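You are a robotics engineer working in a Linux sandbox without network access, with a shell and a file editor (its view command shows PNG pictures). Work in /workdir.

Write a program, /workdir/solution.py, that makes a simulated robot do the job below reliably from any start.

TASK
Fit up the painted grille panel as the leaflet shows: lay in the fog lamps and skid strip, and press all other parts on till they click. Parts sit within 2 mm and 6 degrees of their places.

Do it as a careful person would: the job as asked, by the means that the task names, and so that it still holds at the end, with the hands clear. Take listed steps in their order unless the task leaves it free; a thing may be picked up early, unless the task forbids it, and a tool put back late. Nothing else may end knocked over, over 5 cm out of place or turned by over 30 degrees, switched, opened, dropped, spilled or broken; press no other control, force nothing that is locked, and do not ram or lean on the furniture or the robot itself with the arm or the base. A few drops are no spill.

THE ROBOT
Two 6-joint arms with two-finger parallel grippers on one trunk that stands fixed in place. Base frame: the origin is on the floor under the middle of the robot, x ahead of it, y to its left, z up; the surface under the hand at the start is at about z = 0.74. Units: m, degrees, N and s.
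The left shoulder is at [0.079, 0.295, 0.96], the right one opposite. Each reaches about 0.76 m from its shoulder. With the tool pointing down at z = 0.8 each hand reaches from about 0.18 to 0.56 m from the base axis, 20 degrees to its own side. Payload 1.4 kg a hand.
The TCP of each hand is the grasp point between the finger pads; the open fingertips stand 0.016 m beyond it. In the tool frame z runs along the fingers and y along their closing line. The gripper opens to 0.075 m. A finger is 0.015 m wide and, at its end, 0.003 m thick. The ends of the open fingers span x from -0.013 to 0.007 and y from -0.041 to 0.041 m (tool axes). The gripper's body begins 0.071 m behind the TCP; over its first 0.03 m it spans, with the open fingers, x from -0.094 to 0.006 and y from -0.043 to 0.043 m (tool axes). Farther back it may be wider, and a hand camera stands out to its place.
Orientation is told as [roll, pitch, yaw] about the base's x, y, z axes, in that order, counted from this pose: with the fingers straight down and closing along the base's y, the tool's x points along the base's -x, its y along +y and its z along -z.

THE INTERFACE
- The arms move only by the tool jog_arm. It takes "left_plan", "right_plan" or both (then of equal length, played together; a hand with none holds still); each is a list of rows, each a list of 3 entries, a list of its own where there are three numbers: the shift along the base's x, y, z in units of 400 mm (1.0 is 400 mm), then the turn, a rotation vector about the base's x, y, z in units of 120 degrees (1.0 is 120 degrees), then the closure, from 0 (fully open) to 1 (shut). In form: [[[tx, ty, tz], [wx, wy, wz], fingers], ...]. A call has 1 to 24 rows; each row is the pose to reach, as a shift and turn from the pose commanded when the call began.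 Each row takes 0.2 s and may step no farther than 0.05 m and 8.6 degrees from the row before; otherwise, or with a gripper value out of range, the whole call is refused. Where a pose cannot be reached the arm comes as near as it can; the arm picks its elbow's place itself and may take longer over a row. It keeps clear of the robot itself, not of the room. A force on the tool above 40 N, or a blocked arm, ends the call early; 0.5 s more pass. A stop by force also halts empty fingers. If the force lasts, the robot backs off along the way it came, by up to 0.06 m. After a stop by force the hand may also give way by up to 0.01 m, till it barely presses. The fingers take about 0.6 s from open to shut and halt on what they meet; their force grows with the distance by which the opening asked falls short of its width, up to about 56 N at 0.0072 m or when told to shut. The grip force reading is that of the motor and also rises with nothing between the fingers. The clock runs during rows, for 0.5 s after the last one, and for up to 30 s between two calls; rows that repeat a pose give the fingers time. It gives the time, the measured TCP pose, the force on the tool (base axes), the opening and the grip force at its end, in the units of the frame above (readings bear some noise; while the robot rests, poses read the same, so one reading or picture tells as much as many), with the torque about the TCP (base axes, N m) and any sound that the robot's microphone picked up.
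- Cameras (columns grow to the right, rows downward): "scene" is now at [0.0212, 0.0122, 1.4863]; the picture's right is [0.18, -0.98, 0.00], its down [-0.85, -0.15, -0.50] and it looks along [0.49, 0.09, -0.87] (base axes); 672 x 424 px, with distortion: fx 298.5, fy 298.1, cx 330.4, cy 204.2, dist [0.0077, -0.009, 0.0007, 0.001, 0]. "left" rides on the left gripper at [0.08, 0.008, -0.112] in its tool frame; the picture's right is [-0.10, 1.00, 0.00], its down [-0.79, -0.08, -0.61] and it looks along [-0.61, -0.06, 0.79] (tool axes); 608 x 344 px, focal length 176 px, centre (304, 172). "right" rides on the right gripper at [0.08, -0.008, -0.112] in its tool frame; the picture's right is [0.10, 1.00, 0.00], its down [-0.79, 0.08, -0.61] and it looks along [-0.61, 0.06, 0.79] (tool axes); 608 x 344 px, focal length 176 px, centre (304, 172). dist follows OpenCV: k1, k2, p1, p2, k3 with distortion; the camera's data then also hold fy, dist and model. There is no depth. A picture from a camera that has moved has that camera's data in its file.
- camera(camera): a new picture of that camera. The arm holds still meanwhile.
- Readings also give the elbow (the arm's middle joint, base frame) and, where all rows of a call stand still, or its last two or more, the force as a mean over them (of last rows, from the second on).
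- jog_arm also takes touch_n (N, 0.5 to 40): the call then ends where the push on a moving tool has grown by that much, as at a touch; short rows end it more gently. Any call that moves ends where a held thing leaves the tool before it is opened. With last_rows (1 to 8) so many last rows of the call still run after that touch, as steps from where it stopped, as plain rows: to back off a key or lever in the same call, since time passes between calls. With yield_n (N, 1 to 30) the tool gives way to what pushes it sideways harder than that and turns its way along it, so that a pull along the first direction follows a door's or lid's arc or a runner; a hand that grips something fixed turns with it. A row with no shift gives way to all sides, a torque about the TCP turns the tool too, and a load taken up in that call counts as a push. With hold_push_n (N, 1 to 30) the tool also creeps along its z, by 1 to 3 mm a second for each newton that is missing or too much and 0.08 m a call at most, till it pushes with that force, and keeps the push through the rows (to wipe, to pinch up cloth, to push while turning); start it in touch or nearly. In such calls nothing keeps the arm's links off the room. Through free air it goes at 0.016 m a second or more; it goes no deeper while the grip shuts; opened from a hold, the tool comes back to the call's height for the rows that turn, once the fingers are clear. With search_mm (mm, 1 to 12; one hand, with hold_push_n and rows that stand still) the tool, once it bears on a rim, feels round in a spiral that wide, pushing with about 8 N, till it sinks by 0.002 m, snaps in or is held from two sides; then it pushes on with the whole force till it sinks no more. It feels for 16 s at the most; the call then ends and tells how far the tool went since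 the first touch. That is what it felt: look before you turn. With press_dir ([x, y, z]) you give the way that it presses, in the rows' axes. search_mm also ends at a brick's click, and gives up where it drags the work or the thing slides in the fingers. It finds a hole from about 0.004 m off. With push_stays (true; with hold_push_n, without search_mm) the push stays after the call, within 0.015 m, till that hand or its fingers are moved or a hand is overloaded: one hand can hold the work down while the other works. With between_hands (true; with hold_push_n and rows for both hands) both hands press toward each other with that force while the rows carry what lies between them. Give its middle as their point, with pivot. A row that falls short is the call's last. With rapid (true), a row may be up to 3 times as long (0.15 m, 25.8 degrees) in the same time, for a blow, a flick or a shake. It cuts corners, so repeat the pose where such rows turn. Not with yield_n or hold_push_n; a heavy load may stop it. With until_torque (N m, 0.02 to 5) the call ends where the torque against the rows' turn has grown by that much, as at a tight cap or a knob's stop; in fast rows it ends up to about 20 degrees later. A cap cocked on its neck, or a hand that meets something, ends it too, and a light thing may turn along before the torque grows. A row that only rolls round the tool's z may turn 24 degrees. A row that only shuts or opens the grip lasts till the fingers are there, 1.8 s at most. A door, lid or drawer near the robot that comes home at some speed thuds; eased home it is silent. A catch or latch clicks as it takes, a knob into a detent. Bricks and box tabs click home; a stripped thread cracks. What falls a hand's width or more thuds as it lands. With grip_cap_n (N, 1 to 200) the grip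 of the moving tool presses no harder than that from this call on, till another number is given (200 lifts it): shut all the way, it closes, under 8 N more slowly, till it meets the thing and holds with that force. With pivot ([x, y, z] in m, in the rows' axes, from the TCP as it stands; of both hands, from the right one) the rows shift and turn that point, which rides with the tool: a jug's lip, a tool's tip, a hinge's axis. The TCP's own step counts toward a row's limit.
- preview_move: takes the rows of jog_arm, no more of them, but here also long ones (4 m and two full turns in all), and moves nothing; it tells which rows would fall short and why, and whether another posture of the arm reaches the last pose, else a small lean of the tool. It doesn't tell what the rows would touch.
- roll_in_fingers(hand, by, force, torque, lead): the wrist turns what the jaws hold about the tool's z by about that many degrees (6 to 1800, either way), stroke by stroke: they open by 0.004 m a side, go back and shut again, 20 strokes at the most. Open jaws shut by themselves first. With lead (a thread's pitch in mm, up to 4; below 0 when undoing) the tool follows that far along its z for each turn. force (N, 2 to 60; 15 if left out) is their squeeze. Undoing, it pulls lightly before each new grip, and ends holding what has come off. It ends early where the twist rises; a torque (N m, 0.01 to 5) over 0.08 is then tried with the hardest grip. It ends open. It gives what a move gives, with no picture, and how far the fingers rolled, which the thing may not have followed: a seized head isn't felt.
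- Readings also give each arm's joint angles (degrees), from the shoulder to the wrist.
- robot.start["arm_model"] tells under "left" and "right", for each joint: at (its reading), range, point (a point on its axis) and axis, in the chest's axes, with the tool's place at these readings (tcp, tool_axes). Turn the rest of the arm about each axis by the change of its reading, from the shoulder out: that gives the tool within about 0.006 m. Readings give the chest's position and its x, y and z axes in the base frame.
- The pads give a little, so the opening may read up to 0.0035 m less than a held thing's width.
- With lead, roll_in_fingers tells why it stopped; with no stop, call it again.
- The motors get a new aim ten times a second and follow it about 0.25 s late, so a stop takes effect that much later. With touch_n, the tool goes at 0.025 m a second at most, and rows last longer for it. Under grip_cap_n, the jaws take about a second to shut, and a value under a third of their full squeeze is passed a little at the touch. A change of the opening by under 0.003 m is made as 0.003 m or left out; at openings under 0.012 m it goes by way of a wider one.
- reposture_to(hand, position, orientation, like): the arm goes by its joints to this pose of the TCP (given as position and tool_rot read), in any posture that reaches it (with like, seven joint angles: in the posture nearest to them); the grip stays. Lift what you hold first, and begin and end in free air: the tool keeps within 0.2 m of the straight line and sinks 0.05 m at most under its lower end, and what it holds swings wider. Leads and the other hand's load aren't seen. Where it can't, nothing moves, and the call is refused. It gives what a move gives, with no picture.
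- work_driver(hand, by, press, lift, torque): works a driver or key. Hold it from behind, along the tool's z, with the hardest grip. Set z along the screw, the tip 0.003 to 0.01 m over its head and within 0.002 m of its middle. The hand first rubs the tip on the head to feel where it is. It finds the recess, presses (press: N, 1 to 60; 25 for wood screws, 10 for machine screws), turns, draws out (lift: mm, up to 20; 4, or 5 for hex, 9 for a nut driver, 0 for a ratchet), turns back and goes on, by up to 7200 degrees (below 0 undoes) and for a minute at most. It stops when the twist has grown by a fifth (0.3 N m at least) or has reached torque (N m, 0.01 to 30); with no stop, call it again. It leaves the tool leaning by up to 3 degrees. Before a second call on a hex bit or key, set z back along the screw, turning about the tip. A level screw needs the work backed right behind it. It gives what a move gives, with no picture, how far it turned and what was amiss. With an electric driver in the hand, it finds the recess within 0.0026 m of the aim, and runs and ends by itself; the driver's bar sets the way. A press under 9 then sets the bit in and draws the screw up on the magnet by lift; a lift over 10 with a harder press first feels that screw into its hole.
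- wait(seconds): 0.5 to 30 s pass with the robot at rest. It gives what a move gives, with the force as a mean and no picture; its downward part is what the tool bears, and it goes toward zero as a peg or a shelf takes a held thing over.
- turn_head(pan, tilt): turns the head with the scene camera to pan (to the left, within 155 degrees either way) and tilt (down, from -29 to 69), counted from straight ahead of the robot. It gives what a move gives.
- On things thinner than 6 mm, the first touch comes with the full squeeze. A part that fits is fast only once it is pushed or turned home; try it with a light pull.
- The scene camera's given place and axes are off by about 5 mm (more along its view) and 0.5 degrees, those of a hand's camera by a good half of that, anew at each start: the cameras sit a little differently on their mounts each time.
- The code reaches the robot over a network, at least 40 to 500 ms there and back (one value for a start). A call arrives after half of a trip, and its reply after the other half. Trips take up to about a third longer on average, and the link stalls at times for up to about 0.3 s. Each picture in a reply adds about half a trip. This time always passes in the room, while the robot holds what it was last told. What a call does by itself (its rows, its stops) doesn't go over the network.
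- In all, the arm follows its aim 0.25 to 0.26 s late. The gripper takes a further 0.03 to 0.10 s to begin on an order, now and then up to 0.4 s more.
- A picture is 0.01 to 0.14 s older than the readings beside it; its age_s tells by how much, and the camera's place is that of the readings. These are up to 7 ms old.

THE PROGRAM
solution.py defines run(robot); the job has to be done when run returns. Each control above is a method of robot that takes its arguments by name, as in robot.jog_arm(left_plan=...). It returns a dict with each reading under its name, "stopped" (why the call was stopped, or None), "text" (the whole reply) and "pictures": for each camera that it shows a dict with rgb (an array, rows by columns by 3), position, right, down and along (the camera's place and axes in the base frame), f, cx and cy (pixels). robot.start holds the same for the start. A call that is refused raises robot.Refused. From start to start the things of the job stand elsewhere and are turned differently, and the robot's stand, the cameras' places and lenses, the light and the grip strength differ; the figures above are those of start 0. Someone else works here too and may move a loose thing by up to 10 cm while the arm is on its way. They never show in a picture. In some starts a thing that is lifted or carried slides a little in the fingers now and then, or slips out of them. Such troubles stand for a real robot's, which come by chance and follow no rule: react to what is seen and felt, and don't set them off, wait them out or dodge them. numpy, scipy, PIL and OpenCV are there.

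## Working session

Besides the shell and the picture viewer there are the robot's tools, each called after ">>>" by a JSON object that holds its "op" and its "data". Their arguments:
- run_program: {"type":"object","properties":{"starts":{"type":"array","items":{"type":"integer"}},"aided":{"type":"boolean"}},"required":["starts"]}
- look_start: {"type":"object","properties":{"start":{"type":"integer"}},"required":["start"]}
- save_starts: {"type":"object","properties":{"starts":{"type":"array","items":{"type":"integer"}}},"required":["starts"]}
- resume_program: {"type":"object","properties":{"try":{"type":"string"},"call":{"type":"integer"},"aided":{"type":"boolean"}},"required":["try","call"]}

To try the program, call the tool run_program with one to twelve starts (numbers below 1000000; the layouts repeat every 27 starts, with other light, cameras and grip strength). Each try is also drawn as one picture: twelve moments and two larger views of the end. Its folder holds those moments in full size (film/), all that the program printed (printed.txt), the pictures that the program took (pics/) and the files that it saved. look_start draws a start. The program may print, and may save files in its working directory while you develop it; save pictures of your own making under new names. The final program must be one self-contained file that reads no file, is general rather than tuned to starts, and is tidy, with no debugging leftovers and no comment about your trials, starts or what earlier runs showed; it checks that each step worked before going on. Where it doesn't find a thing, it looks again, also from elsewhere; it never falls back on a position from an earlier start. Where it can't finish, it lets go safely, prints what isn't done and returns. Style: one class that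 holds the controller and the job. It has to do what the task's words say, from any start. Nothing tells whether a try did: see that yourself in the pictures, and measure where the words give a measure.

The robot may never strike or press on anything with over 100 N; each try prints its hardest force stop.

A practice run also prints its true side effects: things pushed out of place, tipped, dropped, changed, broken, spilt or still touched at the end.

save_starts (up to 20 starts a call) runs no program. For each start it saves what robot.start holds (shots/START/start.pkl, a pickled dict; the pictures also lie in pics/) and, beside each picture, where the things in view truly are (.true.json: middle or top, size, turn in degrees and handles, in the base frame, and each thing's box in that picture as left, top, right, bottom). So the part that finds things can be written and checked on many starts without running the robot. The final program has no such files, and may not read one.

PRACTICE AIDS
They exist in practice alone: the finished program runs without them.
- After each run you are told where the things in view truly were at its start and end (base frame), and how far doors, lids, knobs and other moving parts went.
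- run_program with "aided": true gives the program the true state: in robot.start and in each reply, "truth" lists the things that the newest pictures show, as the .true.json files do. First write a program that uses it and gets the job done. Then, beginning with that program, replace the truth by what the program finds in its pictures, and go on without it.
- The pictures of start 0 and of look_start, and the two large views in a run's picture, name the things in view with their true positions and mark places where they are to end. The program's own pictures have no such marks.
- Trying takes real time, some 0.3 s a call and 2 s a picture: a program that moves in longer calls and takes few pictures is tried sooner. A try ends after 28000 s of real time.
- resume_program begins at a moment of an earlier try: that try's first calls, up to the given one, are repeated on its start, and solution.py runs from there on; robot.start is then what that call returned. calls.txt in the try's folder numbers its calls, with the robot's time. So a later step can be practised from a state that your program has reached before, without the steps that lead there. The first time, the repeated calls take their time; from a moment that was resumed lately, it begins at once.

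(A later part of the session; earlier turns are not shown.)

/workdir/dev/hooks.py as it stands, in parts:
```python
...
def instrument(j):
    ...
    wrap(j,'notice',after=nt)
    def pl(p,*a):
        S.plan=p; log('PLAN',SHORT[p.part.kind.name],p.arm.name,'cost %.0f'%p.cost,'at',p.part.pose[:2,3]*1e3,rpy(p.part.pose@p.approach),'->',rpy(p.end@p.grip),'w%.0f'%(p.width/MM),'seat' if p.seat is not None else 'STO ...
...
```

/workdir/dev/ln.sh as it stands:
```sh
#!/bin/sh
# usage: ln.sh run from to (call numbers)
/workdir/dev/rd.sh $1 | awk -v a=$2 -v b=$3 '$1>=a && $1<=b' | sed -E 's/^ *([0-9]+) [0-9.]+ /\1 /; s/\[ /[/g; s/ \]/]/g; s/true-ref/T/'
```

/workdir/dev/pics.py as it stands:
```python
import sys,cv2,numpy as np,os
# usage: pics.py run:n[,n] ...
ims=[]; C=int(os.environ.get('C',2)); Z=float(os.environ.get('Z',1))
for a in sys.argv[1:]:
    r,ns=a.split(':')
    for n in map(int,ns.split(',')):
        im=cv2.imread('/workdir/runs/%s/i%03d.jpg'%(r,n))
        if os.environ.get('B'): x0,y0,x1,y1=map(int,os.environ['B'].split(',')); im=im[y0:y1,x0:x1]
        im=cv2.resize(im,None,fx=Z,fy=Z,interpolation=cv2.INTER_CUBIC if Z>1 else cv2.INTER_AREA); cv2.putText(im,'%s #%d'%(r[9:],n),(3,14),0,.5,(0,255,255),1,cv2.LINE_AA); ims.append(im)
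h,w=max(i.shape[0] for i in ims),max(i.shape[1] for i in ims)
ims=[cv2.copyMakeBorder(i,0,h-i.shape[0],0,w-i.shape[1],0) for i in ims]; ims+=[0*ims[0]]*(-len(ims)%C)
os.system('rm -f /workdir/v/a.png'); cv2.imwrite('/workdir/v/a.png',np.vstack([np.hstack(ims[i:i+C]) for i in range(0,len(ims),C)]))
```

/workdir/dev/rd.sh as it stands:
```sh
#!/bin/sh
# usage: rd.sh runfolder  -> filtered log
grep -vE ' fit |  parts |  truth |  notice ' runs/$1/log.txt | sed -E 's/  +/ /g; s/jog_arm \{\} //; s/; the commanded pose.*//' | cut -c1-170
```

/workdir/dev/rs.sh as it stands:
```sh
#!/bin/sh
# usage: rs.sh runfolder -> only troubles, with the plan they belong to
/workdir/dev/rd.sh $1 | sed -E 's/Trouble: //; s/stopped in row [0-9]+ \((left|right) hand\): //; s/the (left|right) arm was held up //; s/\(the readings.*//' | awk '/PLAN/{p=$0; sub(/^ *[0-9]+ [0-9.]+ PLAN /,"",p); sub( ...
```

>>> {"op": "run_program", "data": {"starts": [27,28,30,34,36,38,39,40,43,45,47,49], "aided": true}}

```text
start 27: the program ran to its end; ended at 646 s after 311 calls; force stops 0; side effects: none; picture: runs/019_start27/film.png
truly, at the start (base frame, m): fog lamp middle [0.41, 0.502, 0.758], turned -97.0 degrees; fog lamp middle [0.271, 0.518, 0.758], turned 159.0 degrees; skid strip middle [0.457, -0.327, 0.746], turned 3.0 degrees; longest chrome slat middle [0.283, 0.222, 0.747], turned 88.0 degrees; long chrome slat middle [0.324, -0.047, 0.747], turned -82.0 degrees; short chrome slat middle [0.401, -0.177, 0.747], turned 7.0 degrees; shortest chrome slat middle [0.367, 0.075, 0.747], turned 96.0 degrees; lamp ring middle [0.545, 0.39, 0.749], turned 129.0 degrees; lamp ring middle [0.384, 0.355, 0.749], turned 76.0 degrees; running lamp middle [0.443, 0.574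, 0.749], turned -1.0 degrees; running lamp middle [0.235, 0.173, 0.749], turned 96.0 degrees; parking sensor middle [0.621, 0.161, 0.75], turned -51.0 degrees; parking sensor middle [0.464, -0.256, 0.75], turned -4.0 degrees; radar cover middle [0.616, 0.063, 0.748], turned -98.0 degrees; front camera middle [0.582, -0.163, 0.751], turned -16.0 degrees; towing eye cover middle [0.271, -0.242, 0.748], turned 130.0 degrees
truly, at the end (base frame, m): fog lamp middle [0.41, 0.502, 0.758], turned -97.0 degrees; fog lamp middle [0.271, 0.518, 0.758], turned 159.0 degrees; skid strip middle [0.457, -0.327, 0.746], turned 3.0 degrees; longest chrome slat middle [0.556, 0.11, 0.779], turned 96.0 degrees; long chrome slat middle [0.528, 0.107, 0.779], turned -84.0 degrees; short chrome slat middle [0.5, 0.104, 0.779], turned 96.0 degrees; shortest chrome slat middle [0.367, 0.075, 0.747], turned 96.0 degrees; lamp ring middle [0.545, 0.39, 0.749], turned 129.0 degrees; lamp ring middle [0.384, 0.355, 0.749], turned 76.0 degrees; running lamp middle [0.443, 0.574, 0.749], turned -1.0 degrees; running lamp middle [0.235, 0.173, 0.749], turned 96.0 degrees; parking sensor middle [0.621, 0.161, 0.75], turned -51.0 degrees; parking sensor middle [0.464, -0.256, 0.75], turned -4.0 degrees; radar cover middle [0.616, 0.063, 0.748], turned -98.0 degrees; front camera middle [0.582, -0.163, 0.751], turned -16.0 degrees; towing eye cover middle [0.271, -0.242, 0.748], turned 130.0 degrees

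start 28: the program ran to its end; ended at 1572 s after 831 calls; force stops 0; side effects: none; picture: runs/019_start28/film.png
truly, at the start (base frame, m): fog lamp middle [0.603, -0.047, 0.758], turned -17.0 degrees; fog lamp middle [0.43, 0.236, 0.758], turned -159.0 degrees; skid strip middle [0.385, -0.563, 0.746], turned -16.0 degrees; longest chrome slat middle [0.27, 0.026, 0.747], turned -101.0 degrees; long chrome slat middle [0.212, -0.122, 0.747], turned -94.0 degrees; short chrome slat middle [0.232, -0.239, 0.747], turned -95.0 degrees; shortest chrome slat middle [0.328, -0.047, 0.747], turned -103.0 degrees; lamp ring middle [0.375, 0.147, 0.749], turned -97.0 degrees; lamp ring middle [0.289, 0.302, 0.749], turned -13.0 degrees; running lamp middle [0.512, 0.328, 0.749], turned -168.0 degrees; running lamp middle [0.271, 0.228, 0.749], turned -35.0 degrees; parking sensor middle [0.368, -0.372, 0.75], turned 28.0 degrees; parking sensor middle [0.281, -0.292, 0.75], turned 147.0 degrees; radar cover middle [0.281, -0.359, 0.748], turned 117.0 degrees; front camera middle [0.52, -0.425, 0.751], turned -29.0 degrees; towing eye cover middle [0.428, -0.422, 0.748], turned -61.0 degrees
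truly, at the end (base frame, m): fog lamp middle [0.438, -0.314, 0.776], turned -29.0 degrees; fog lamp middle [0.474, 0.057, 0.776], turned 16.0 degrees; skid strip middle [0.368, -0.12, 0.777], turned 85.0 degrees; longest chrome slat middle [0.528, -0.136, 0.779], turned -96.0 degrees; long chrome slat middle [0.5, -0.133, 0.779], turned 84.0 degrees; short chrome slat middle [0.472, -0.13, 0.779], turned -96.0 degrees; shortest chrome slat middle [0.444, -0.128, 0.779], turned -96.0 degrees; lamp ring middle [0.438, -0.314, 0.783], turned -136.0 degrees; lamp ring middle [0.474, 0.056, 0.783], turned 163.0 degrees; running lamp middle [0.503, -0.322, 0.776], turned -96.0 degrees; running lamp middle [0.54, 0.052, 0.776], turned 84.0 degrees; parking sensor middle [0.432, -0.002, 0.772], turned -65.0 degrees; parking sensor middle [0.408, -0.249, 0.772], turned 98.0 degrees; radar cover middle [0.412, -0.064, 0.775], turned -96.0 degrees; front camera middle [0.406, -0.124, 0.775], turned 85.0 degrees; towing eye cover middle [0.4, -0.184, 0.775], turned 65.0 degrees

start 30: the program ran to its end; ended at 109 s after 39 calls; force stops 0; side effects: none; picture: runs/019_start30/film.png
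truly, at the start (base frame, m): fog lamp middle [0.713, 0.08, 0.758], turned 59.0 degrees; fog lamp middle [0.733, 0.304, 0.758], turned -52.0 degrees; skid strip middle [0.567, -0.449, 0.746], turned -3.0 degrees; longest chrome slat middle [0.342, 0.219, 0.747], turned -92.0 degrees; long chrome slat middle [0.379, -0.045, 0.747], turned -85.0 degrees; short chrome slat middle [0.35, -0.065, 0.747], turned 95.0 degrees; shortest chrome slat middle [0.403, 0.069, 0.747], turned -82.0 degrees; lamp ring middle [0.425, 0.304, 0.749], turned -135.0 degrees; lamp ring middle [0.523, 0.406, 0.749], turned -151.0 degrees; running lamp middle [0.654, 0.291, 0.749], turned 88.0 degrees; running lamp middle [0.314, 0.426, 0.749], turned 15.0 degrees; parking sensor middle [0.697, 0.001, 0.75], turned -162.0 degrees; parking sensor middle [0.687, -0.207, 0.75], turned -154.0 degrees; radar cover middle [0.478, -0.246, 0.748], turned 174.0 degrees; front camera middle [0.329, -0.393, 0.751], turned -53.0 degrees; towing eye cover middle [0.358, -0.465, 0.748], turned 3.0 degrees
truly, at the end (base frame, m): fog lamp middle [0.713, 0.08, 0.758], turned 59.0 degrees; fog lamp middle [0.733, 0.304, 0.758], turned -52.0 degrees; skid strip middle [0.567, -0.449, 0.746], turned -3.0 degrees; longest chrome slat middle [0.342, 0.219, 0.747], turned -92.0 degrees; long chrome slat middle [0.379, -0.045, 0.747], turned -85.0 degrees; short chrome slat middle [0.35, -0.065, 0.747], turned 95.0 degrees; shortest chrome slat middle [0.403, 0.069, 0.747], turned -82.0 degrees; lamp ring middle [0.425, 0.304, 0.749], turned -135.0 degrees; lamp ring middle [0.523, 0.406, 0.749], turned -151.0 degrees; running lamp middle [0.654, 0.291, 0.749], turned 88.0 degrees; running lamp middle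 [0.314, 0.426, 0.749], turned 15.0 degrees; parking sensor middle [0.697, 0.001, 0.75], turned -162.0 degrees; parking sensor middle [0.687, -0.207, 0.75], turned -154.0 degrees; radar cover middle [0.478, -0.246, 0.748], turned 174.0 degrees; front camera middle [0.329, -0.393, 0.751], turned -53.0 degrees; towing eye cover middle [0.358, -0.465, 0.748], turned 3.0 degrees
cture('scene')
                 ~~~~~^^
  File "solution.py", line 1538, in run
    self.persist(self.fetch_far_parts)
    ~~~~~~~~~~~~^^^^^^^^^^^^^^^^^^^^^^
  File "solution.py", line 1514, in persist
    return step(*arguments)
  File "solution.py", line 1476, in fetch_far_parts
    plan = self.single_out(kind, far=True)
  File "solution.py", line 1604, in g
    if after: after(r,*a,**k)
              ~~~~~^^^^^^^^^^
TypeError: instrument.<locals>.pl() got an unexpected keyword argument 'far'

start 34: the program ran to its end; ended at 1600 s after 777 calls; force stops 0; side effects: none; picture: runs/019_start34/film.png
truly, at the start (base frame, m): fog lamp middle [0.342, 0.456, 0.758], turned 154.0 degrees; fog lamp middle [0.443, 0.267, 0.758], turned 149.0 degrees; skid strip middle [0.462, -0.454, 0.746], turned 2.0 degrees; longest chrome slat middle [0.248, 0.104, 0.747], turned -78.0 degrees; long chrome slat middle [0.47, -0.252, 0.747], turned 179.0 degrees; short chrome slat middle [0.33, -0.093, 0.747], turned -94.0 degrees; shortest chrome slat middle [0.332, 0.103, 0.747], turned -88.0 degrees; lamp ring middle [0.643, 0.251, 0.749], turned 165.0 degrees; lamp ring middle [0.504, 0.454, 0.749], turned -157.0 degrees; running lamp middle [0.336, 0.236, 0.749], turned -9.0 degrees; running lamp middle [0.359, 0.367, 0.749], turned -58.0 degrees; parking sensor middle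 [0.242, -0.101, 0.75], turned -69.0 degrees; parking sensor middle [0.679, -0.275, 0.75], turned -143.0 degrees; radar cover middle [0.264, -0.243, 0.748], turned 6.0 degrees; front camera middle [0.625, -0.076, 0.751], turned 13.0 degrees; towing eye cover middle [0.257, -0.176, 0.748], turned -154.0 degrees
truly, at the end (base frame, m): fog lamp middle [0.46, -0.186, 0.776], turned 58.0 degrees; fog lamp middle [0.462, 0.186, 0.776], turned 122.0 degrees; skid strip middle [0.374, 0.001, 0.777], turned 90.0 degrees; longest chrome slat middle [0.533, 0.0, 0.779], turned -90.0 degrees; long chrome slat middle [0.505, 0.0, 0.779], turned -90.0 degrees; short chrome slat middle [0.477, 0.0, 0.779], turned -90.0 degrees; shortest chrome slat middle [0.449, 0.0, 0.779], turned -91.0 degrees; lamp ring middle [0.46, -0.186, 0.783], turned 163.0 degrees; lamp ring middle [0.463, 0.186, 0.783], turned -26.0 degrees; running lamp middle [0.526, -0.188, 0.776], turned 90.0 degrees; running lamp middle [0.529, 0.188, 0.776], turned -90.0 degrees; parking sensor middle [0.425, -0.123, 0.772], turned -98.0 degrees; parking sensor middle [0.426, 0.124, 0.772], turned -104.0 degrees; radar cover middle [0.412, 0.061, 0.775], turned -90.0 degrees; front camera middle [0.411, 0.001, 0.775], turned 90.0 degrees; towing eye cover middle [0.411, -0.059, 0.775], turned -40.0 degrees

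start 36: the program ran to its end; ended at 100 s after 36 calls; force stops 0; side effects: none; picture: runs/019_start36/film.png
truly, at the start (base frame, m): fog lamp middle [0.473, 0.398, 0.758], turned -162.0 degrees; fog lamp middle [0.603, 0.408, 0.758], turned 7.0 degrees; skid strip middle [0.57, -0.414, 0.746], turned 0.0 degrees; longest chrome slat middle [0.385, 0.139, 0.747], turned 87.0 degrees; long chrome slat middle [0.416, -0.122, 0.747], turned -88.0 degrees; short chrome slat middle [0.371, -0.123, 0.747], turned -91.0 degrees; shortest chrome slat middle [0.444, 0.102, 0.747], turned -92.0 degrees; lamp ring middle [0.525, 0.317, 0.749], turned 167.0 degrees; lamp ring middle [0.766, 0.366, 0.749], turned 173.0 degrees; running lamp middle [0.617, 0.317, 0.749], turned 0.0 degrees; running lamp middle [0.424, 0.486, 0.749], turned -37.0 degrees; parking sensor middle [0.562, -0.308, 0.75], turned 131.0 degrees; parking sensor middle [0.511, -0.273, 0.75], turned -95.0 degrees; radar cover middle [0.76, -0.224, 0.748], turned -7.0 degrees; front camera middle [0.502, -0.511, 0.751], turned -147.0 degrees; towing eye cover middle [0.685, -0.337, 0.748], turned -173.0 degrees
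truly, at the end (base frame, m): fog lamp middle [0.473, 0.398, 0.758], turned -162.0 degrees; fog lamp middle [0.603, 0.408, 0.758], turned 7.0 degrees; skid strip middle [0.57, -0.414, 0.746], turned 0.0 degrees; longest chrome slat middle [0.385, 0.139, 0.747], turned 87.0 degrees; long chrome slat middle [0.416, -0.122, 0.747], turned -88.0 degrees; short chrome slat middle [0.371, -0.123, 0.747], turned -91.0 degrees; shortest chrome slat middle [0.444, 0.102, 0.747], turned -92.0 degrees; lamp ring middle [0.525, 0.317, 0.749], turned 167.0 degrees; lamp ring middle [0.766, 0.366, 0.749], turned 173.0 degrees; running lamp middle [0.617, 0.317, 0.749], turned 0.0 degrees; running lamp middle [0.424, 0.486, 0.749], turned -37.0 degrees; parking sensor middle [0.562, -0.308, 0.75], turned 131.0 degrees; parking sensor middle [0.511, -0.273, 0.75], turned -95.0 degrees; radar cover middle [0.76, -0.224, 0.748], turned -7.0 degrees; towing eye cover middle [0.685, -0.337, 0.748], turned -173.0 degrees; push rivet middle [0.501, -0.316, 0.746], turned 55.0 degrees
cture('scene')
                 ~~~~~^^
  File "solution.py", line 1538, in run
    self.persist(self.fetch_far_parts)
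    ~~~~~~~~~~~~^^^^^^^^^^^^^^^^^^^^^^
  File "solution.py", line 1514, in persist
    return step(*arguments)
  File "solution.py", line 1476, in fetch_far_parts
    plan = self.single_out(kind, far=True)
  File "solution.py", line 1604, in g
    if after: after(r,*a,**k)
              ~~~~~^^^^^^^^^^
TypeError: instrument.<locals>.pl() got an unexpected keyword argument 'far'

start 38: the program ran to its end; ended at 107 s after 39 calls; force stops 0; side effects: none; picture: runs/019_start38/film.png
truly, at the start (base frame, m): fog lamp middle [0.676, 0.255, 0.758], turned -93.0 degrees; fog lamp middle [0.596, 0.466, 0.758], turned -154.0 degrees; skid strip middle [0.53, -0.316, 0.746], turned 2.0 degrees; longest chrome slat middle [0.37, 0.332, 0.747], turned -93.0 degrees; long chrome slat middle [0.353, 0.079, 0.747], turned -87.0 degrees; short chrome slat middle [0.297, 0.039, 0.747], turned -95.0 degrees; shortest chrome slat middle [0.306, 0.3, 0.747], turned -112.0 degrees; lamp ring middle [0.571, 0.599, 0.749], turned 104.0 degrees; lamp ring middle [0.359, 0.639, 0.749], turned -117.0 degrees; running lamp middle [0.474, 0.593, 0.749], turned -19.0 degrees; running lamp middle [0.525, 0.488, 0.749], turned -70.0 degrees; parking sensor middle [0.656, 0.13, 0.75], turned -70.0 degrees; parking sensor middle [0.545, -0.07, 0.75], turned -49.0 degrees; radar cover middle [0.276, -0.278, 0.748], turned -170.0 degrees; front camera middle [0.695, 0.001, 0.751], turned 133.0 degrees; towing eye cover middle [0.439, -0.094, 0.748], turned -144.0 degrees
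truly, at the end (base frame, m): fog lamp middle [0.676, 0.255, 0.758], turned -93.0 degrees; skid strip middle [0.53, -0.316, 0.746], turned 2.0 degrees; longest chrome slat middle [0.37, 0.332, 0.747], turned -93.0 degrees; long chrome slat middle [0.353, 0.079, 0.747], turned -87.0 degrees; short chrome slat middle [0.297, 0.039, 0.747], turned -95.0 degrees; shortest chrome slat middle [0.306, 0.3, 0.747], turned -112.0 degrees; lamp ring middle [0.571, 0.599, 0.749], turned 104.0 degrees; lamp ring middle [0.359, 0.639, 0.749], turned -117.0 degrees; running lamp middle [0.474, 0.593, 0.749], turned -19.0 degrees; parking sensor middle [0.656, 0.13, 0.75], turned -70.0 degrees; parking sensor middle [0.545, -0.07, 0.75], turned -49.0 degrees; radar cover middle [0.276, -0.278, 0.748], turned -170.0 degrees; front camera middle [0.695, 0.001, 0.751], turned 133.0 degrees; towing eye cover middle [0.439, -0.094, 0.748], turned -144.0 degrees; push rivet middle [0.497, -0.26, 0.746], turned 67.0 degrees; push rivet middle [0.258, -0.151, 0.746], turned -134.0 degrees
cture('scene')
                 ~~~~~^^
  File "solution.py", line 1538, in run
    self.persist(self.fetch_far_parts)
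    ~~~~~~~~~~~~^^^^^^^^^^^^^^^^^^^^^^
  File "solution.py", line 1514, in persist
    return step(*arguments)
  File "solution.py", line 1476, in fetch_far_parts
    plan = self.single_out(kind, far=True)
  File "solution.py", line 1604, in g
    if after: after(r,*a,**k)
              ~~~~~^^^^^^^^^^
TypeError: instrument.<locals>.pl() got an unexpected keyword argument 'far'

start 39: the program ran to its end; ended at 2321 s after 959 calls; force stops 1, the hardest at 40 N; side effects: none; picture: runs/019_start39/film.png
truly, at the start (base frame, m): fog lamp middle [0.574, 0.31, 0.758], turned 47.0 degrees; fog lamp middle [0.209, 0.452, 0.758], turned 142.0 degrees; skid strip middle [0.369, -0.372, 0.746], turned 6.0 degrees; longest chrome slat middle [0.194, 0.277, 0.747], turned -83.0 degrees; long chrome slat middle [0.18, 0.02, 0.747], turned -89.0 degrees; short chrome slat middle [0.238, -0.065, 0.747], turned -84.0 degrees; shortest chrome slat middle [0.291, 0.147, 0.747], turned -78.0 degrees; lamp ring middle [0.385, 0.408, 0.749], turned 113.0 degrees; lamp ring middle [0.572, 0.545, 0.749], turned -141.0 degrees; running lamp middle [0.633, 0.479, 0.749], turned -162.0 degrees; running lamp middle [0.267, 0.32, 0.749], turned 120.0 degrees; parking sensor middle [0.447, -0.452, 0.75], turned 43.0 degrees; parking sensor middle [0.551, -0.221, 0.75], turned -57.0 degrees; radar cover middle [0.472, -0.292, 0.748], turned 19.0 degrees; front camera middle [0.394, -0.283, 0.751], turned -46.0 degrees; towing eye cover middle [0.369, -0.163, 0.748], turned -145.0 degrees
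truly, at the end (base frame, m): fog lamp middle [0.403, 0.273, 0.776], turned 130.0 degrees; fog lamp middle [0.436, -0.098, 0.776], turned -12.0 degrees; skid strip middle [0.332, 0.08, 0.777], turned 95.0 degrees; longest chrome slat middle [0.491, 0.094, 0.779], turned -85.0 degrees; long chrome slat middle [0.464, 0.091, 0.779], turned 95.0 degrees; short chrome slat middle [0.436, 0.089, 0.779], turned -85.0 degrees; shortest chrome slat middle [0.408, 0.086, 0.779], turned -85.0 degrees; lamp ring middle [0.403, 0.273, 0.783], turned 37.0 degrees; lamp ring middle [0.436, -0.098, 0.783], turned 158.0 degrees; running lamp middle [0.502, -0.094, 0.776], turned 95.0 degrees; running lamp middle [0.469, 0.281, 0.776], turned 95.0 degrees; parking sensor middle [0.395, -0.039, 0.772], turned 142.0 degrees; parking sensor middle [0.373, 0.208, 0.772], turned 80.0 degrees; radar cover middle [0.365, 0.143, 0.775], turned 95.0 degrees; front camera middle [0.37, 0.083, 0.775], turned 95.0 degrees; towing eye cover middle [0.375, 0.023, 0.775], turned -85.0 degrees

start 40: the program ran to its end; ended at 1523 s after 820 calls; force stops 0; side effects: none; picture: runs/019_start40/film.png
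truly, at the start (base frame, m): fog lamp middle [0.481, 0.292, 0.758], turned -177.0 degrees; fog lamp middle [0.67, 0.465, 0.758], turned 7.0 degrees; skid strip middle [0.421, -0.425, 0.746], turned 178.0 degrees; longest chrome slat middle [0.266, 0.289, 0.747], turned 93.0 degrees; long chrome slat middle [0.313, -0.129, 0.747], turned -98.0 degrees; short chrome slat middle [0.269, 0.044, 0.747], turned -100.0 degrees; shortest chrome slat middle [0.343, 0.092, 0.747], turned -70.0 degrees; lamp ring middle [0.643, 0.21, 0.749], turned 6.0 degrees; lamp ring middle [0.479, 0.469, 0.749], turned -46.0 degrees; running lamp middle [0.387, 0.268, 0.749], turned 16.0 degrees; running lamp middle [0.578, 0.316, 0.749], turned 79.0 degrees; parking sensor middle [0.366, -0.238, 0.75], turned -92.0 degrees; parking sensor middle [0.554, -0.512, 0.75], turned 80.0 degrees; radar cover middle [0.61, -0.277, 0.748], turned -154.0 degrees; front camera middle [0.494, -0.291, 0.751], turned -12.0 degrees; towing eye cover middle [0.625, -0.406, 0.748], turned -89.0 degrees
truly, at the end (base frame, m): fog lamp middle [0.491, 0.186, 0.776], turned 177.0 degrees; fog lamp middle [0.474, -0.186, 0.776], turned -57.0 degrees; skid strip middle [0.395, 0.004, 0.777], turned -93.0 degrees; longest chrome slat middle [0.554, -0.003, 0.779], turned 87.0 degrees; long chrome slat middle [0.526, -0.002, 0.779], turned -93.0 degrees; short chrome slat middle [0.498, -0.001, 0.779], turned -93.0 degrees; shortest chrome slat middle [0.47, 0.001, 0.779], turned -93.0 degrees; lamp ring middle [0.474, -0.186, 0.783], turned 4.0 degrees; lamp ring middle [0.491, 0.186, 0.783], turned -105.0 degrees; running lamp middle [0.557, 0.185, 0.776], turned 87.0 degrees; running lamp middle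 [0.54, -0.191, 0.776], turned -93.0 degrees; parking sensor middle [0.441, -0.122, 0.772], turned 55.0 degrees; parking sensor middle [0.452, 0.126, 0.772], turned -172.0 degrees; radar cover middle [0.435, 0.062, 0.775], turned -92.0 degrees; front camera middle [0.433, 0.002, 0.775], turned 88.0 degrees; towing eye cover middle [0.43, -0.058, 0.775], turned -40.0 degrees

start 43: the program ran to its end; ended at 1734 s after 946 calls; force stops 0; side effects: none; picture: runs/019_start43/film.png
truly, at the start (base frame, m): fog lamp middle [0.472, 0.463, 0.758], turned 18.0 degrees; fog lamp middle [0.714, 0.333, 0.758], turned -36.0 degrees; skid strip middle [0.348, -0.435, 0.746], turned -5.0 degrees; longest chrome slat middle [0.262, 0.232, 0.747], turned -99.0 degrees; long chrome slat middle [0.26, -0.111, 0.747], turned 84.0 degrees; short chrome slat middle [0.21, -0.119, 0.747], turned -88.0 degrees; shortest chrome slat middle [0.323, 0.208, 0.747], turned -79.0 degrees; lamp ring middle [0.564, 0.329, 0.749], turned -18.0 degrees; lamp ring middle [0.368, 0.348, 0.749], turned -88.0 degrees; running lamp middle [0.649, 0.431, 0.749], turned -93.0 degrees; running lamp middle [0.465, 0.322, 0.749], turned 111.0 degrees; parking sensor middle [0.603, -0.138, 0.75], turned -3.0 degrees; parking sensor middle [0.376, -0.368, 0.75], turned -77.0 degrees; radar cover middle [0.544, -0.411, 0.748], turned -120.0 degrees; front camera middle [0.453, -0.291, 0.751], turned 139.0 degrees; towing eye cover middle [0.342, -0.531, 0.748], turned 23.0 degrees
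truly, at the end (base frame, m): fog lamp middle [0.461, 0.179, 0.776], turned -149.0 degrees; fog lamp middle [0.429, -0.192, 0.776], turned -111.0 degrees; skid strip middle [0.357, 0.001, 0.777], turned 85.0 degrees; longest chrome slat middle [0.517, -0.013, 0.779], turned -95.0 degrees; long chrome slat middle [0.489, -0.011, 0.779], turned 85.0 degrees; short chrome slat middle [0.461, -0.008, 0.779], turned -95.0 degrees; shortest chrome slat middle [0.433, -0.006, 0.779], turned -95.0 degrees; lamp ring middle [0.429, -0.192, 0.783], turned -2.0 degrees; lamp ring middle [0.461, 0.178, 0.783], turned 172.0 degrees; running lamp middle [0.494, -0.2, 0.776], turned -95.0 degrees; running lamp middle [0.527, 0.175, 0.776], turned -95.0 degrees; parking sensor middle [0.42, 0.12, 0.772], turned 81.0 degrees; parking sensor middle [0.398, -0.127, 0.772], turned 110.0 degrees; radar cover middle [0.4, 0.057, 0.775], turned -95.0 degrees; front camera middle [0.395, -0.002, 0.775], turned 85.0 degrees; towing eye cover middle [0.39, -0.062, 0.775], turned -87.0 degrees
he above exception, another exception occurred:

Traceback (most recent call last):
  File "solution.py", line 1645, in run
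    try: body(j)
         ~~~~^^^
  File "solution.py", line 1650, in body
    def body(j): j.run(); j.take_picture('scene')
                 ~~~~~^^
  File "solution.py", line 1543, in run
    self.persist(self.free_hands)
    ~~~~~~~~~~~~^^^^^^^^^^^^^^^^^
  File "solution.py", line 1517, in persist
    raise RuntimeError("too many mishaps")
RuntimeError: too many mishaps

start 45: the program ran to its end; ended at 2326 s after 1143 calls; force stops 0; side effects: none; picture: runs/019_start45/film.png
truly, at the start (base frame, m): fog lamp middle [0.205, 0.388, 0.758], turned 7.0 degrees; fog lamp middle [0.566, 0.428, 0.758], turned -76.0 degrees; skid strip middle [0.452, -0.365, 0.746], turned 2.0 degrees; longest chrome slat middle [0.205, 0.218, 0.747], turned -85.0 degrees; long chrome slat middle [0.259, -0.089, 0.747], turned -85.0 degrees; short chrome slat middle [0.181, 0.012, 0.747], turned 101.0 degrees; shortest chrome slat middle [0.261, 0.262, 0.747], turned 121.0 degrees; lamp ring middle [0.483, 0.435, 0.749], turned 18.0 degrees; lamp ring middle [0.428, 0.523, 0.749], turned 13.0 degrees; running lamp middle [0.3, 0.398, 0.749], turned -38.0 degrees; running lamp middle [0.265, 0.558, 0.749], turned -112.0 degrees; parking sensor middle [0.461, -0.31, 0.75], turned 106.0 degrees; parking sensor middle [0.278, -0.414, 0.75], turned 2.0 degrees; radar cover middle [0.623, -0.205, 0.748], turned -134.0 degrees; front camera middle [0.2, -0.141, 0.751], turned 110.0 degrees; towing eye cover middle [0.489, -0.184, 0.748], turned 80.0 degrees
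truly, at the end (base frame, m): fog lamp middle [0.443, -0.087, 0.776], turned -150.0 degrees; fog lamp middle [0.408, 0.283, 0.776], turned -146.0 degrees; skid strip middle [0.338, 0.09, 0.777], turned 95.0 degrees; longest chrome slat middle [0.497, 0.105, 0.779], turned -85.0 degrees; long chrome slat middle [0.469, 0.102, 0.779], turned -85.0 degrees; short chrome slat middle [0.442, 0.1, 0.779], turned 95.0 degrees; shortest chrome slat middle [0.414, 0.097, 0.779], turned 95.0 degrees; lamp ring middle [0.408, 0.283, 0.783], turned 153.0 degrees; lamp ring middle [0.443, -0.087, 0.783], turned 43.0 degrees; running lamp middle [0.474, 0.291, 0.776], turned 95.0 degrees; running lamp middle [0.509, -0.083, 0.776], turned 96.0 degrees; parking sensor middle [0.401, -0.029, 0.772], turned 111.0 degrees; parking sensor middle [0.378, 0.218, 0.772], turned 14.0 degrees; radar cover middle [0.37, 0.153, 0.775], turned -84.0 degrees; front camera middle [0.376, 0.093, 0.775], turned 95.0 degrees; towing eye cover middle [0.381, 0.034, 0.775], turned 104.0 degrees

start 47: the program ran to its end; ended at 1986 s after 931 calls; force stops 0; side effects: none; picture: runs/019_start47/film.png
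truly, at the start (base frame, m): fog lamp middle [0.577, 0.399, 0.758], turned 17.0 degrees; fog lamp middle [0.696, 0.29, 0.758], turned 137.0 degrees; skid strip middle [0.624, -0.194, 0.746], turned -104.0 degrees; longest chrome slat middle [0.312, 0.16, 0.747], turned -92.0 degrees; long chrome slat middle [0.332, -0.12, 0.747], turned -93.0 degrees; short chrome slat middle [0.291, -0.119, 0.747], turned -97.0 degrees; shortest chrome slat middle [0.384, 0.216, 0.747], turned -80.0 degrees; lamp ring middle [0.386, 0.482, 0.749], turned -65.0 degrees; lamp ring middle [0.581, 0.266, 0.749], turned -108.0 degrees; running lamp middle [0.379, 0.084, 0.749], turned -175.0 degrees; running lamp middle [0.423, 0.365, 0.749], turned 108.0 degrees; parking sensor middle [0.422, -0.275, 0.75], turned 23.0 degrees; parking sensor middle [0.505, -0.299, 0.75], turned 152.0 degrees; radar cover middle [0.49, -0.402, 0.748], turned 69.0 degrees; front camera middle [0.327, -0.434, 0.751], turned 79.0 degrees; towing eye cover middle [0.58, -0.405, 0.748], turned 61.0 degrees
truly, at the end (base frame, m): fog lamp middle [0.535, 0.181, 0.776], turned -160.0 degrees; fog lamp middle [0.493, -0.188, 0.776], turned 86.0 degrees; skid strip middle [0.427, 0.007, 0.777], turned 83.0 degrees; longest chrome slat middle [0.586, -0.012, 0.779], turned -97.0 degrees; long chrome slat middle [0.558, -0.008, 0.779], turned -97.0 degrees; short chrome slat middle [0.53, -0.005, 0.779], turned -96.0 degrees; shortest chrome slat middle [0.503, -0.002, 0.779], turned -97.0 degrees; lamp ring middle [0.536, 0.181, 0.783], turned -67.0 degrees; lamp ring middle [0.493, -0.188, 0.783], turned -89.0 degrees; running lamp middle [0.559, -0.198, 0.776], turned -97.0 degrees; running lamp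 middle [0.601, 0.176, 0.776], turned 83.0 degrees; parking sensor middle [0.465, -0.122, 0.772], turned 78.0 degrees; parking sensor middle [0.493, 0.124, 0.772], turned -110.0 degrees; radar cover middle [0.472, 0.062, 0.775], turned 84.0 degrees; front camera middle [0.465, 0.002, 0.775], turned 84.0 degrees; towing eye cover middle [0.458, -0.057, 0.775], turned -146.0 degrees

start 49: the program ran to its end; ended at 104 s after 38 calls; force stops 0; side effects: none; picture: runs/019_start49/film.png
truly, at the start (base frame, m): fog lamp middle [0.619, 0.261, 0.758], turned -122.0 degrees; fog lamp middle [0.735, 0.225, 0.758], turned 125.0 degrees; skid strip middle [0.673, -0.553, 0.746], turned -8.0 degrees; longest chrome slat middle [0.368, 0.023, 0.747], turned -92.0 degrees; long chrome slat middle [0.462, -0.066, 0.747], turned 93.0 degrees; short chrome slat middle [0.379, -0.233, 0.747], turned -88.0 degrees; shortest chrome slat middle [0.419, -0.092, 0.747], turned 97.0 degrees; lamp ring middle [0.759, 0.115, 0.749], turned -134.0 degrees; lamp ring middle [0.704, 0.359, 0.749], turned -141.0 degrees; running lamp middle [0.465, 0.259, 0.749], turned -176.0 degrees; running lamp middle [0.414, 0.191, 0.749], turned -113.0 degrees; parking sensor middle [0.615, -0.424, 0.75], turned -18.0 degrees; parking sensor middle [0.418, -0.258, 0.75], turned -92.0 degrees; radar cover middle [0.384, -0.527, 0.748], turned 94.0 degrees; front camera middle [0.539, -0.424, 0.751], turned 180.0 degrees; towing eye cover middle [0.34, -0.281, 0.748], turned 103.0 degrees
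truly, at the end (base frame, m): fog lamp middle [0.619, 0.261, 0.758], turned -122.0 degrees; fog lamp middle [0.735, 0.225, 0.758], turned 125.0 degrees; skid strip middle [0.673, -0.553, 0.746], turned -8.0 degrees; longest chrome slat middle [0.368, 0.023, 0.747], turned -92.0 degrees; long chrome slat middle [0.462, -0.066, 0.747], turned 93.0 degrees; short chrome slat middle [0.379, -0.233, 0.747], turned -88.0 degrees; shortest chrome slat middle [0.419, -0.092, 0.747], turned 97.0 degrees; lamp ring middle [0.759, 0.115, 0.749], turned -134.0 degrees; lamp ring middle [0.704, 0.359, 0.749], turned -141.0 degrees; running lamp middle [0.465, 0.259, 0.749], turned -176.0 degrees; running lamp middle [0.414, 0.191, 0.749], turned -113.0 degrees; parking sensor middle [0.615, -0.424, 0.75], turned -18.0 degrees; parking sensor middle [0.418, -0.258, 0.75], turned -92.0 degrees; radar cover middle [0.384, -0.527, 0.748], turned 94.0 degrees; front camera middle [0.539, -0.424, 0.751], turned 180.0 degrees; towing eye cover middle [0.34, -0.281, 0.748], turned 103.0 degrees
cture('scene')
                 ~~~~~^^
  File "solution.py", line 1538, in run
    self.persist(self.fetch_far_parts)
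    ~~~~~~~~~~~~^^^^^^^^^^^^^^^^^^^^^^
  File "solution.py", line 1514, in persist
    return step(*arguments)
  File "solution.py", line 1476, in fetch_far_parts
    plan = self.single_out(kind, far=True)
  File "solution.py", line 1604, in g
    if after: after(r,*a,**k)
              ~~~~~^^^^^^^^^^
TypeError: instrument.<locals>.pl() got an unexpected keyword argument 'far'
```

```bash
cd /workdir && sed -i 's/def pl(p,\*a):/def pl(p,*a,**k):/' dev/hooks.py && for s in 27 28 34 39 40 43 45 47; do echo "== $s"; dev/rs.sh 019_start$s | cut -c1-200 | head -16; done; python3 dev/sunk.py 019 | tail -3
```

```text
== 27
 180 380.5 the fingers don't get round the shortest chrome slat. <sight #45> s1 left cost 103 at [366. 73.5] [ 0 0 -84] -> [ 0 0 -84] w12 seat #42
 202 421.0 the fingers don't get round the shortest chrome slat. <sight #49> s1 left cost 104 at [366. 73.5] [ 0 0 -84] -> [ 0 0 -84] w12 seat #46
 227 466.3 the fingers don't get round the shortest chrome slat. <sight #53> s1 left cost 106 at [364.5 75. ] [ 0 0 -84] -> [ 0 0 -84] w12 seat #50
 253 521.9 the fingers don't get round the shortest chrome slat. <sight #57> s1 right cost 115 at [366. 72.] [ 0 -28 96] -> [ 0 -28 96] w12 seat #54
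 283 589.3 the fingers don't get round the shortest chrome slat. <sight #63> s1 right cost 115 at [366. 72.] [ 0 -32 96] -> [ 0 -32 96] w12 seat #60
 306 633.0 the fingers don't get round the shortest chrome slat. <sight #67> s1 right cost 117 at [366. 72.] [ 0 -36 96] -> [ 0 -36 96] w12 seat #64
 308 636.6 Not done: shortest chrome slat, fog lamp, fog lamp, lamp ring, lamp ring, running lamp, running lamp, parking sensor, parking sensor, towing eye cover, f <sight #67> 
 311 645.7 END fitted 3 clicks 3 fails 6 real 418 cpu 50
== 28
 405 790.3 the fingers missed the parking sensor. <sight #105> sens right cost 0 at [ 363. -373.5] [ 0 0 57] -> [0 0 9] w22 seat #104
 831 1572.0 END fitted 20 clicks 17 fails 1 real 1157 cpu 78
== 34
 37 99.5 LOOKROUND longest chrome slat
 777 1599.5 END fitted 20 clicks 17 fails 0 real 1119 cpu 80
== 39
 38 112.9 LOOKROUND longest chrome slat
 600 1420.8 LOOKROUND radar cover
 607 1448.7 LOOKROUND radar cover
 631 1529.1 no radar cover is in sight. <LOOKROUND radar> cam right cost 32 at [ 487.2 -396.2] [ 0 38 -130] -> [ 0 -52 5] w26 seat #136
 637 1544.9 LOOKROUND radar cover
 769 1855.1 (the force on the tool passed its limit at 40 N  <at #196> rivet right cost 95 at [ 495.3 -164.7] [ 0 0 -98] -> [ 0 0 22] w31 STOP [ 383. -237.2] #193 
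 959 2319.7 END fitted 20 clicks 17 fails 2 real 1616 cpu 132
== 40
 820 1522.7 END fitted 20 clicks 17 fails 0 real 1120 cpu 71
== 43
 81 156.8 the longest chrome slat doesn't go in. <at #33> s4 right cost 6 at [261. 238.5] [ 0 -20 82] -> [ 0 -20 85] w12 seat #14
 127 236.3 the longest chrome slat didn't click. <press s4> s4 right cost 7 at [273. 249.] [ 0 -16 82] -> [ 0 -16 85] w12 seat #35
 139 257.6 the longest chrome slat didn't click. <press s4> 
 686 1257.6 the fingers don't get round the front camera. <sight #165> cam right cost 42 at [ 272.3 -209.8] [ 0 30 -53] -> [ 0 -60 -5] w26 seat #162
 920 1690.2 the fingers don't get round the push rivet. <sight #217> rivet right cost 157 at [ 174.3 -323.2] [1 9 3] -> [ 1 9 -28] w31 STOP [288.1 159.8] #214 
 926 1709.9 (out of reach). <plan> rivet right cost 127 at [ 213.9 -271.2] [ 0 9 -5] -> [ 0 9 -61] w19 STOP [286.3 -66.3] #218 
 928 1712.5 (out of reach). <plan> 
 930 1715.0 (out of reach). <plan> 
 932 1717.4 (out of reach). <plan> 
 934 1719.9 (out of reach). <plan> 
 936 1722.6 (out of reach). <plan> 
 938 1725.0 (out of reach). <plan> 
 940 1727.3 (out of reach). <plan> 
 942 1729.7 (out of reach). <plan> 
 944 1732.0 (out of reach). <plan> 
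 946 1734.4 (out of reach). <plan> 
== 45
 38 102.4 LOOKROUND longest chrome slat
 415 873.6 the running lamp didn't click. <press run> run left cost 19 at [265.5 555. ] [ 0 -36 69] -> [ 0 -36 -85] w16 seat #92
 429 902.7 the running lamp didn't click. <press run> 
 681 1402.2 the front camera didn't click. <press cam> cam right cost 32 at [ 264.9 -418.5] [ 0 38 -88] -> [ 0 -52 5] w26 seat #150
 695 1430.8 the front camera didn't click. <press cam> 
 760 1560.1 the front camera doesn't go in. <at #188> cam right cost 32 at [ 266.2 -420. ] [ 0 38 -87] -> [ 0 -52 5] w26 seat #169
 816 1661.7 the front camera doesn't go in. <at #209> cam right cost 62 at [ 264. -421.5] [ 0 38 -90] -> [ 0 -52 5] w26 seat #190
1143 2326.0 END fitted 20 clicks 17 fails 6 real 1715 cpu 100
== 47
 136 283.5 the short chrome slat didn't click. <press s2> s2 right cost 8 at [ 289.5 -127.5] [ 0 -24 83] -> [ 0 -24 83] w12 seat #30
 148 306.4 the short chrome slat didn't click. <press s2> 
 624 1270.3 LOOKROUND skid strip
 636 1311.1 LOOKROUND skid strip
 660 1398.0 LOOKROUND skid strip
 666 1416.0 LOOKROUND skid strip
 672 1435.6 LOOKROUND skid strip
 686 1483.2 no skid strip is in sight. <LOOKROUND skid> radar right cost 7 at [ 487.5 -411. ] [ 0 -28 71] -> [ 0 -28 83] w24 seat #141
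 931 1985.6 END fitted 20 clicks 17 fails 3 real 1372 cpu 110
[[-0.36  0.41]
 [ 0.1   0.06]
 [ 1.02  0.13]] resid [1.36 0.4  0.91] raw [1.47 0.41 1.34]
```

```bash
cd /workdir && dev/ln.sh 019_start27 155 232 | cut -c1-130; Z=.9 python3 dev/pics.py 019_start27:42,44,56 019_start47:1
```

```text
160 F [-0.8, 0.7, 18.5] w 0.0 heard: snap
161 press s2 left L0/0 [11, 19, 3] ok
165 PLAN s1 left cost 103 at [366. 73.5] [0 0 -84] -> [0 0 -84] w12 seat #42 T [1. 1.5 0.] yaw 96 tilt 0
168 sight #43 [0.1 -0. 37.3 -0.1 0.1 0.1] T [1.5 2.7 0.] yaw 96 tilt 0
171 felt 31.0 False
173 sight #44 [-1.6 1.3 34.5 -0.4 -0.6 -0.3] T [1.5 2.7 0.] yaw 96 tilt 0
175 felt 30.7 False
177 sight #45 [-1.2 2.5 34.2 -0.5 -0.6 -0.] T [1.5 2.7 0.] yaw 96 tilt 0
179 felt 12.2 False
180 PRINT Trouble: the fingers don't get round the shortest chrome slat.
184 PLAN s1 left cost 104 at [366. 73.5] [0 0 -84] -> [0 0 -84] w12 seat #46 T [1. 1.5 0.] yaw 96 tilt 0
187 sight #47 [-1.9 -0.9 37.6 -0.1 -0.2 0.] T [1.3 3.2 0.] yaw 96 tilt 0
189 felt 30.5 False
191 sight #48 [-0.2 1.6 35.3 -0.3 -0.6 -0.2] T [1.3 3.1 0.] yaw 96 tilt 0
195 felt 30.5 False
197 sight #49 [-0.1 0.1 32.6 -0.4 -0.6 -0.2] T [1.4 3.1 0.] yaw 96 tilt 0
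201 felt 30.3 False
202 PRINT Trouble: the fingers don't get round the shortest chrome slat.
206 PLAN s1 left cost 106 at [364.5 75.] [0 0 -84] -> [0 0 -84] w12 seat #50 T [2.5 0. 0.] yaw 96 tilt 0
210 sight #51 [-4.3 1. 37.6 -0.3 -0.3 0.3] T [1.5 1.8 0.] yaw 96 tilt 0
214 felt 30.4 False
216 sight #52 [0.2 0.7 35.7 0. -0.1 -0.1] T [1.5 1.6 0.] yaw 96 tilt 0
220 felt 30.0 False
222 sight #53 [1.1 -0.2 36.4 0.1 -0.4 -0.2] T [1.5 1.8 0.] yaw 96 tilt 0
226 felt 30.5 False
227 PRINT Trouble: the fingers don't get round the shortest chrome slat.
```

View /workdir/v/a.png

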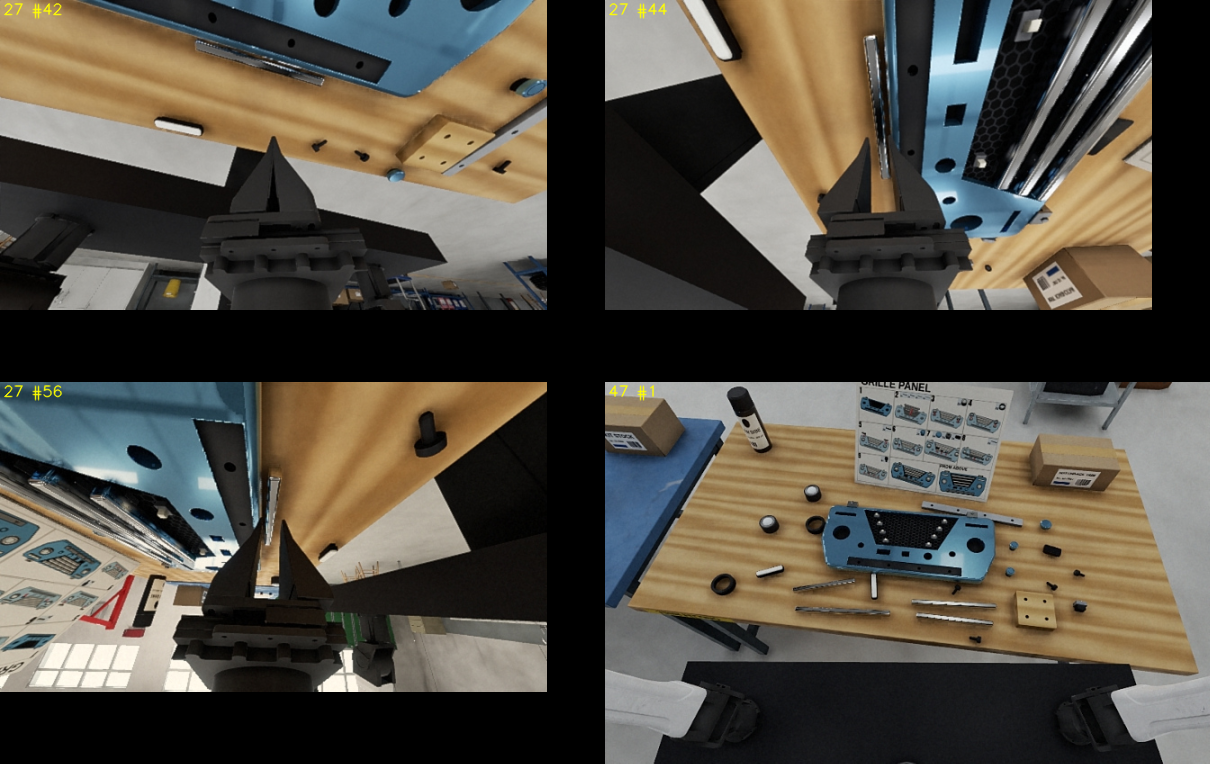

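```bash
cd /workdir
grep -E "^ *(6[0-9][0-9]) .*(notice|PLAN)" runs/019_start47/log.txt | sed -E 's/rivet\([^)]*\)[wp][0-9.-]+ ?//g; s/ +/ /g' | cut -d' ' -f4- | cut -c1-110 | tr '\n' ';'; echo; echo; grep -E "notice|PLAN" runs/019_start39/log.txt | grep -oE "#[0-9]+ .*(radar\([^)]*\)[wp][0-9.-]+)" | sed -E 's/ .*radar/ radar/' | tr '\n' ';'; echo;  grep -E "^ *(59[0-9]|6[0-4][0-9]) .*(notice|PLAN)" runs/019_start39/log.txt | sed -E 's/ +/ /g' | cut -d' ' -f4- | cut -c1-150 | head -8; grep -E "^ *600 .*truth" runs/019_start39/log.txt | grep -oE "(radar|rivet|strip)[^ ]*"; grep "PLAN radar" runs/019_start39/log.txt
```

```text
notice #149 | extra ;notice #150 strip(0.62,-0.21)p1.0 | extra ;notice #151 | extra ;notice #152 | extra ;notice #153 | extra ;notice #154 strip(0.62,-0.20)p0.7 | extra ;notice #155 | extra ;notice #156 | extra ;notice #157 | extra ;notice #158 | extra ;notice #159 | extra ;notice #160 | extra ;notice #161 strip(0.62,-0.21)p0.7 | extra ;notice #162 | extra ;notice #163 | extra ;notice #164 strip(0.62,-0.20)p0.6 | extra ;notice #165 | extra ;notice #166 strip(0.62,-0.21)p0.5 | extra ;notice #167 | extra ;notice #168 | extra ;notice #169 | extra ;notice #170 strip(0.62,-0.20)p0.6 | extra ;notice #171 | extra ;notice #172 strip(0.62,-0.21)p1.0 | extra ;notice #173 strip(0.62,-0.21)p0.6 | extra ;PLAN strip right cost 98 at [ 621. -205.5] [ 2 6 -104] -> [ 2 6 79] w24 STOP [288.4 -50.5] #173 true-ref [ 3. ;

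#1 radar(0.47,-0.28)w1.1;#14 radar(0.47,-0.28)w1.1;#48 radar(0.47,-0.28)w1.2;#107 radar(0.48,-0.29)w0.3;#115 radar(0.48,-0.29)w1.2;#123 radar(0.48,-0.29)w1.2;#132 radar(0.48,-0.28)w1.2;#148 radar(0.48,-0.29)w1.3;#163 radar(0.25,-0.37)p0.4;#164 radar(0.48,-0.28)w1.4;
notice #145 rivet(0.47,-0.30)w0.4 | extra 
notice #146 rivet(0.21,-0.26)p0.7 | extra 
notice #147 rivet(0.30,-0.12)w1.3 rivet(0.21,-0.26)w1.0 | extra rivet(0.25,-0.36)w-0.3
notice #148 radar(0.48,-0.29)w1.3 rivet(0.48,-0.16)p0.8 rivet(0.30,-0.12)w1.3 | extra 
notice #149 | extra rivet(0.47,-0.30)w0.3
notice #150 | extra 
notice #151 rivet(0.56,-0.02)p1.1 | extra 
notice #152 | extra 
strip(0.369,-0.372,0.746)t0
radar(0.472,-0.292,0.748)t0
 651 1594.5 PLAN radar right cost 5 at [ 475.5 -285. ] [  0 -24  18] -> [  0 -24  95] w24 seat #164 true-ref [-3.5 -7.  -0.5] yaw 19 tilt 0
```

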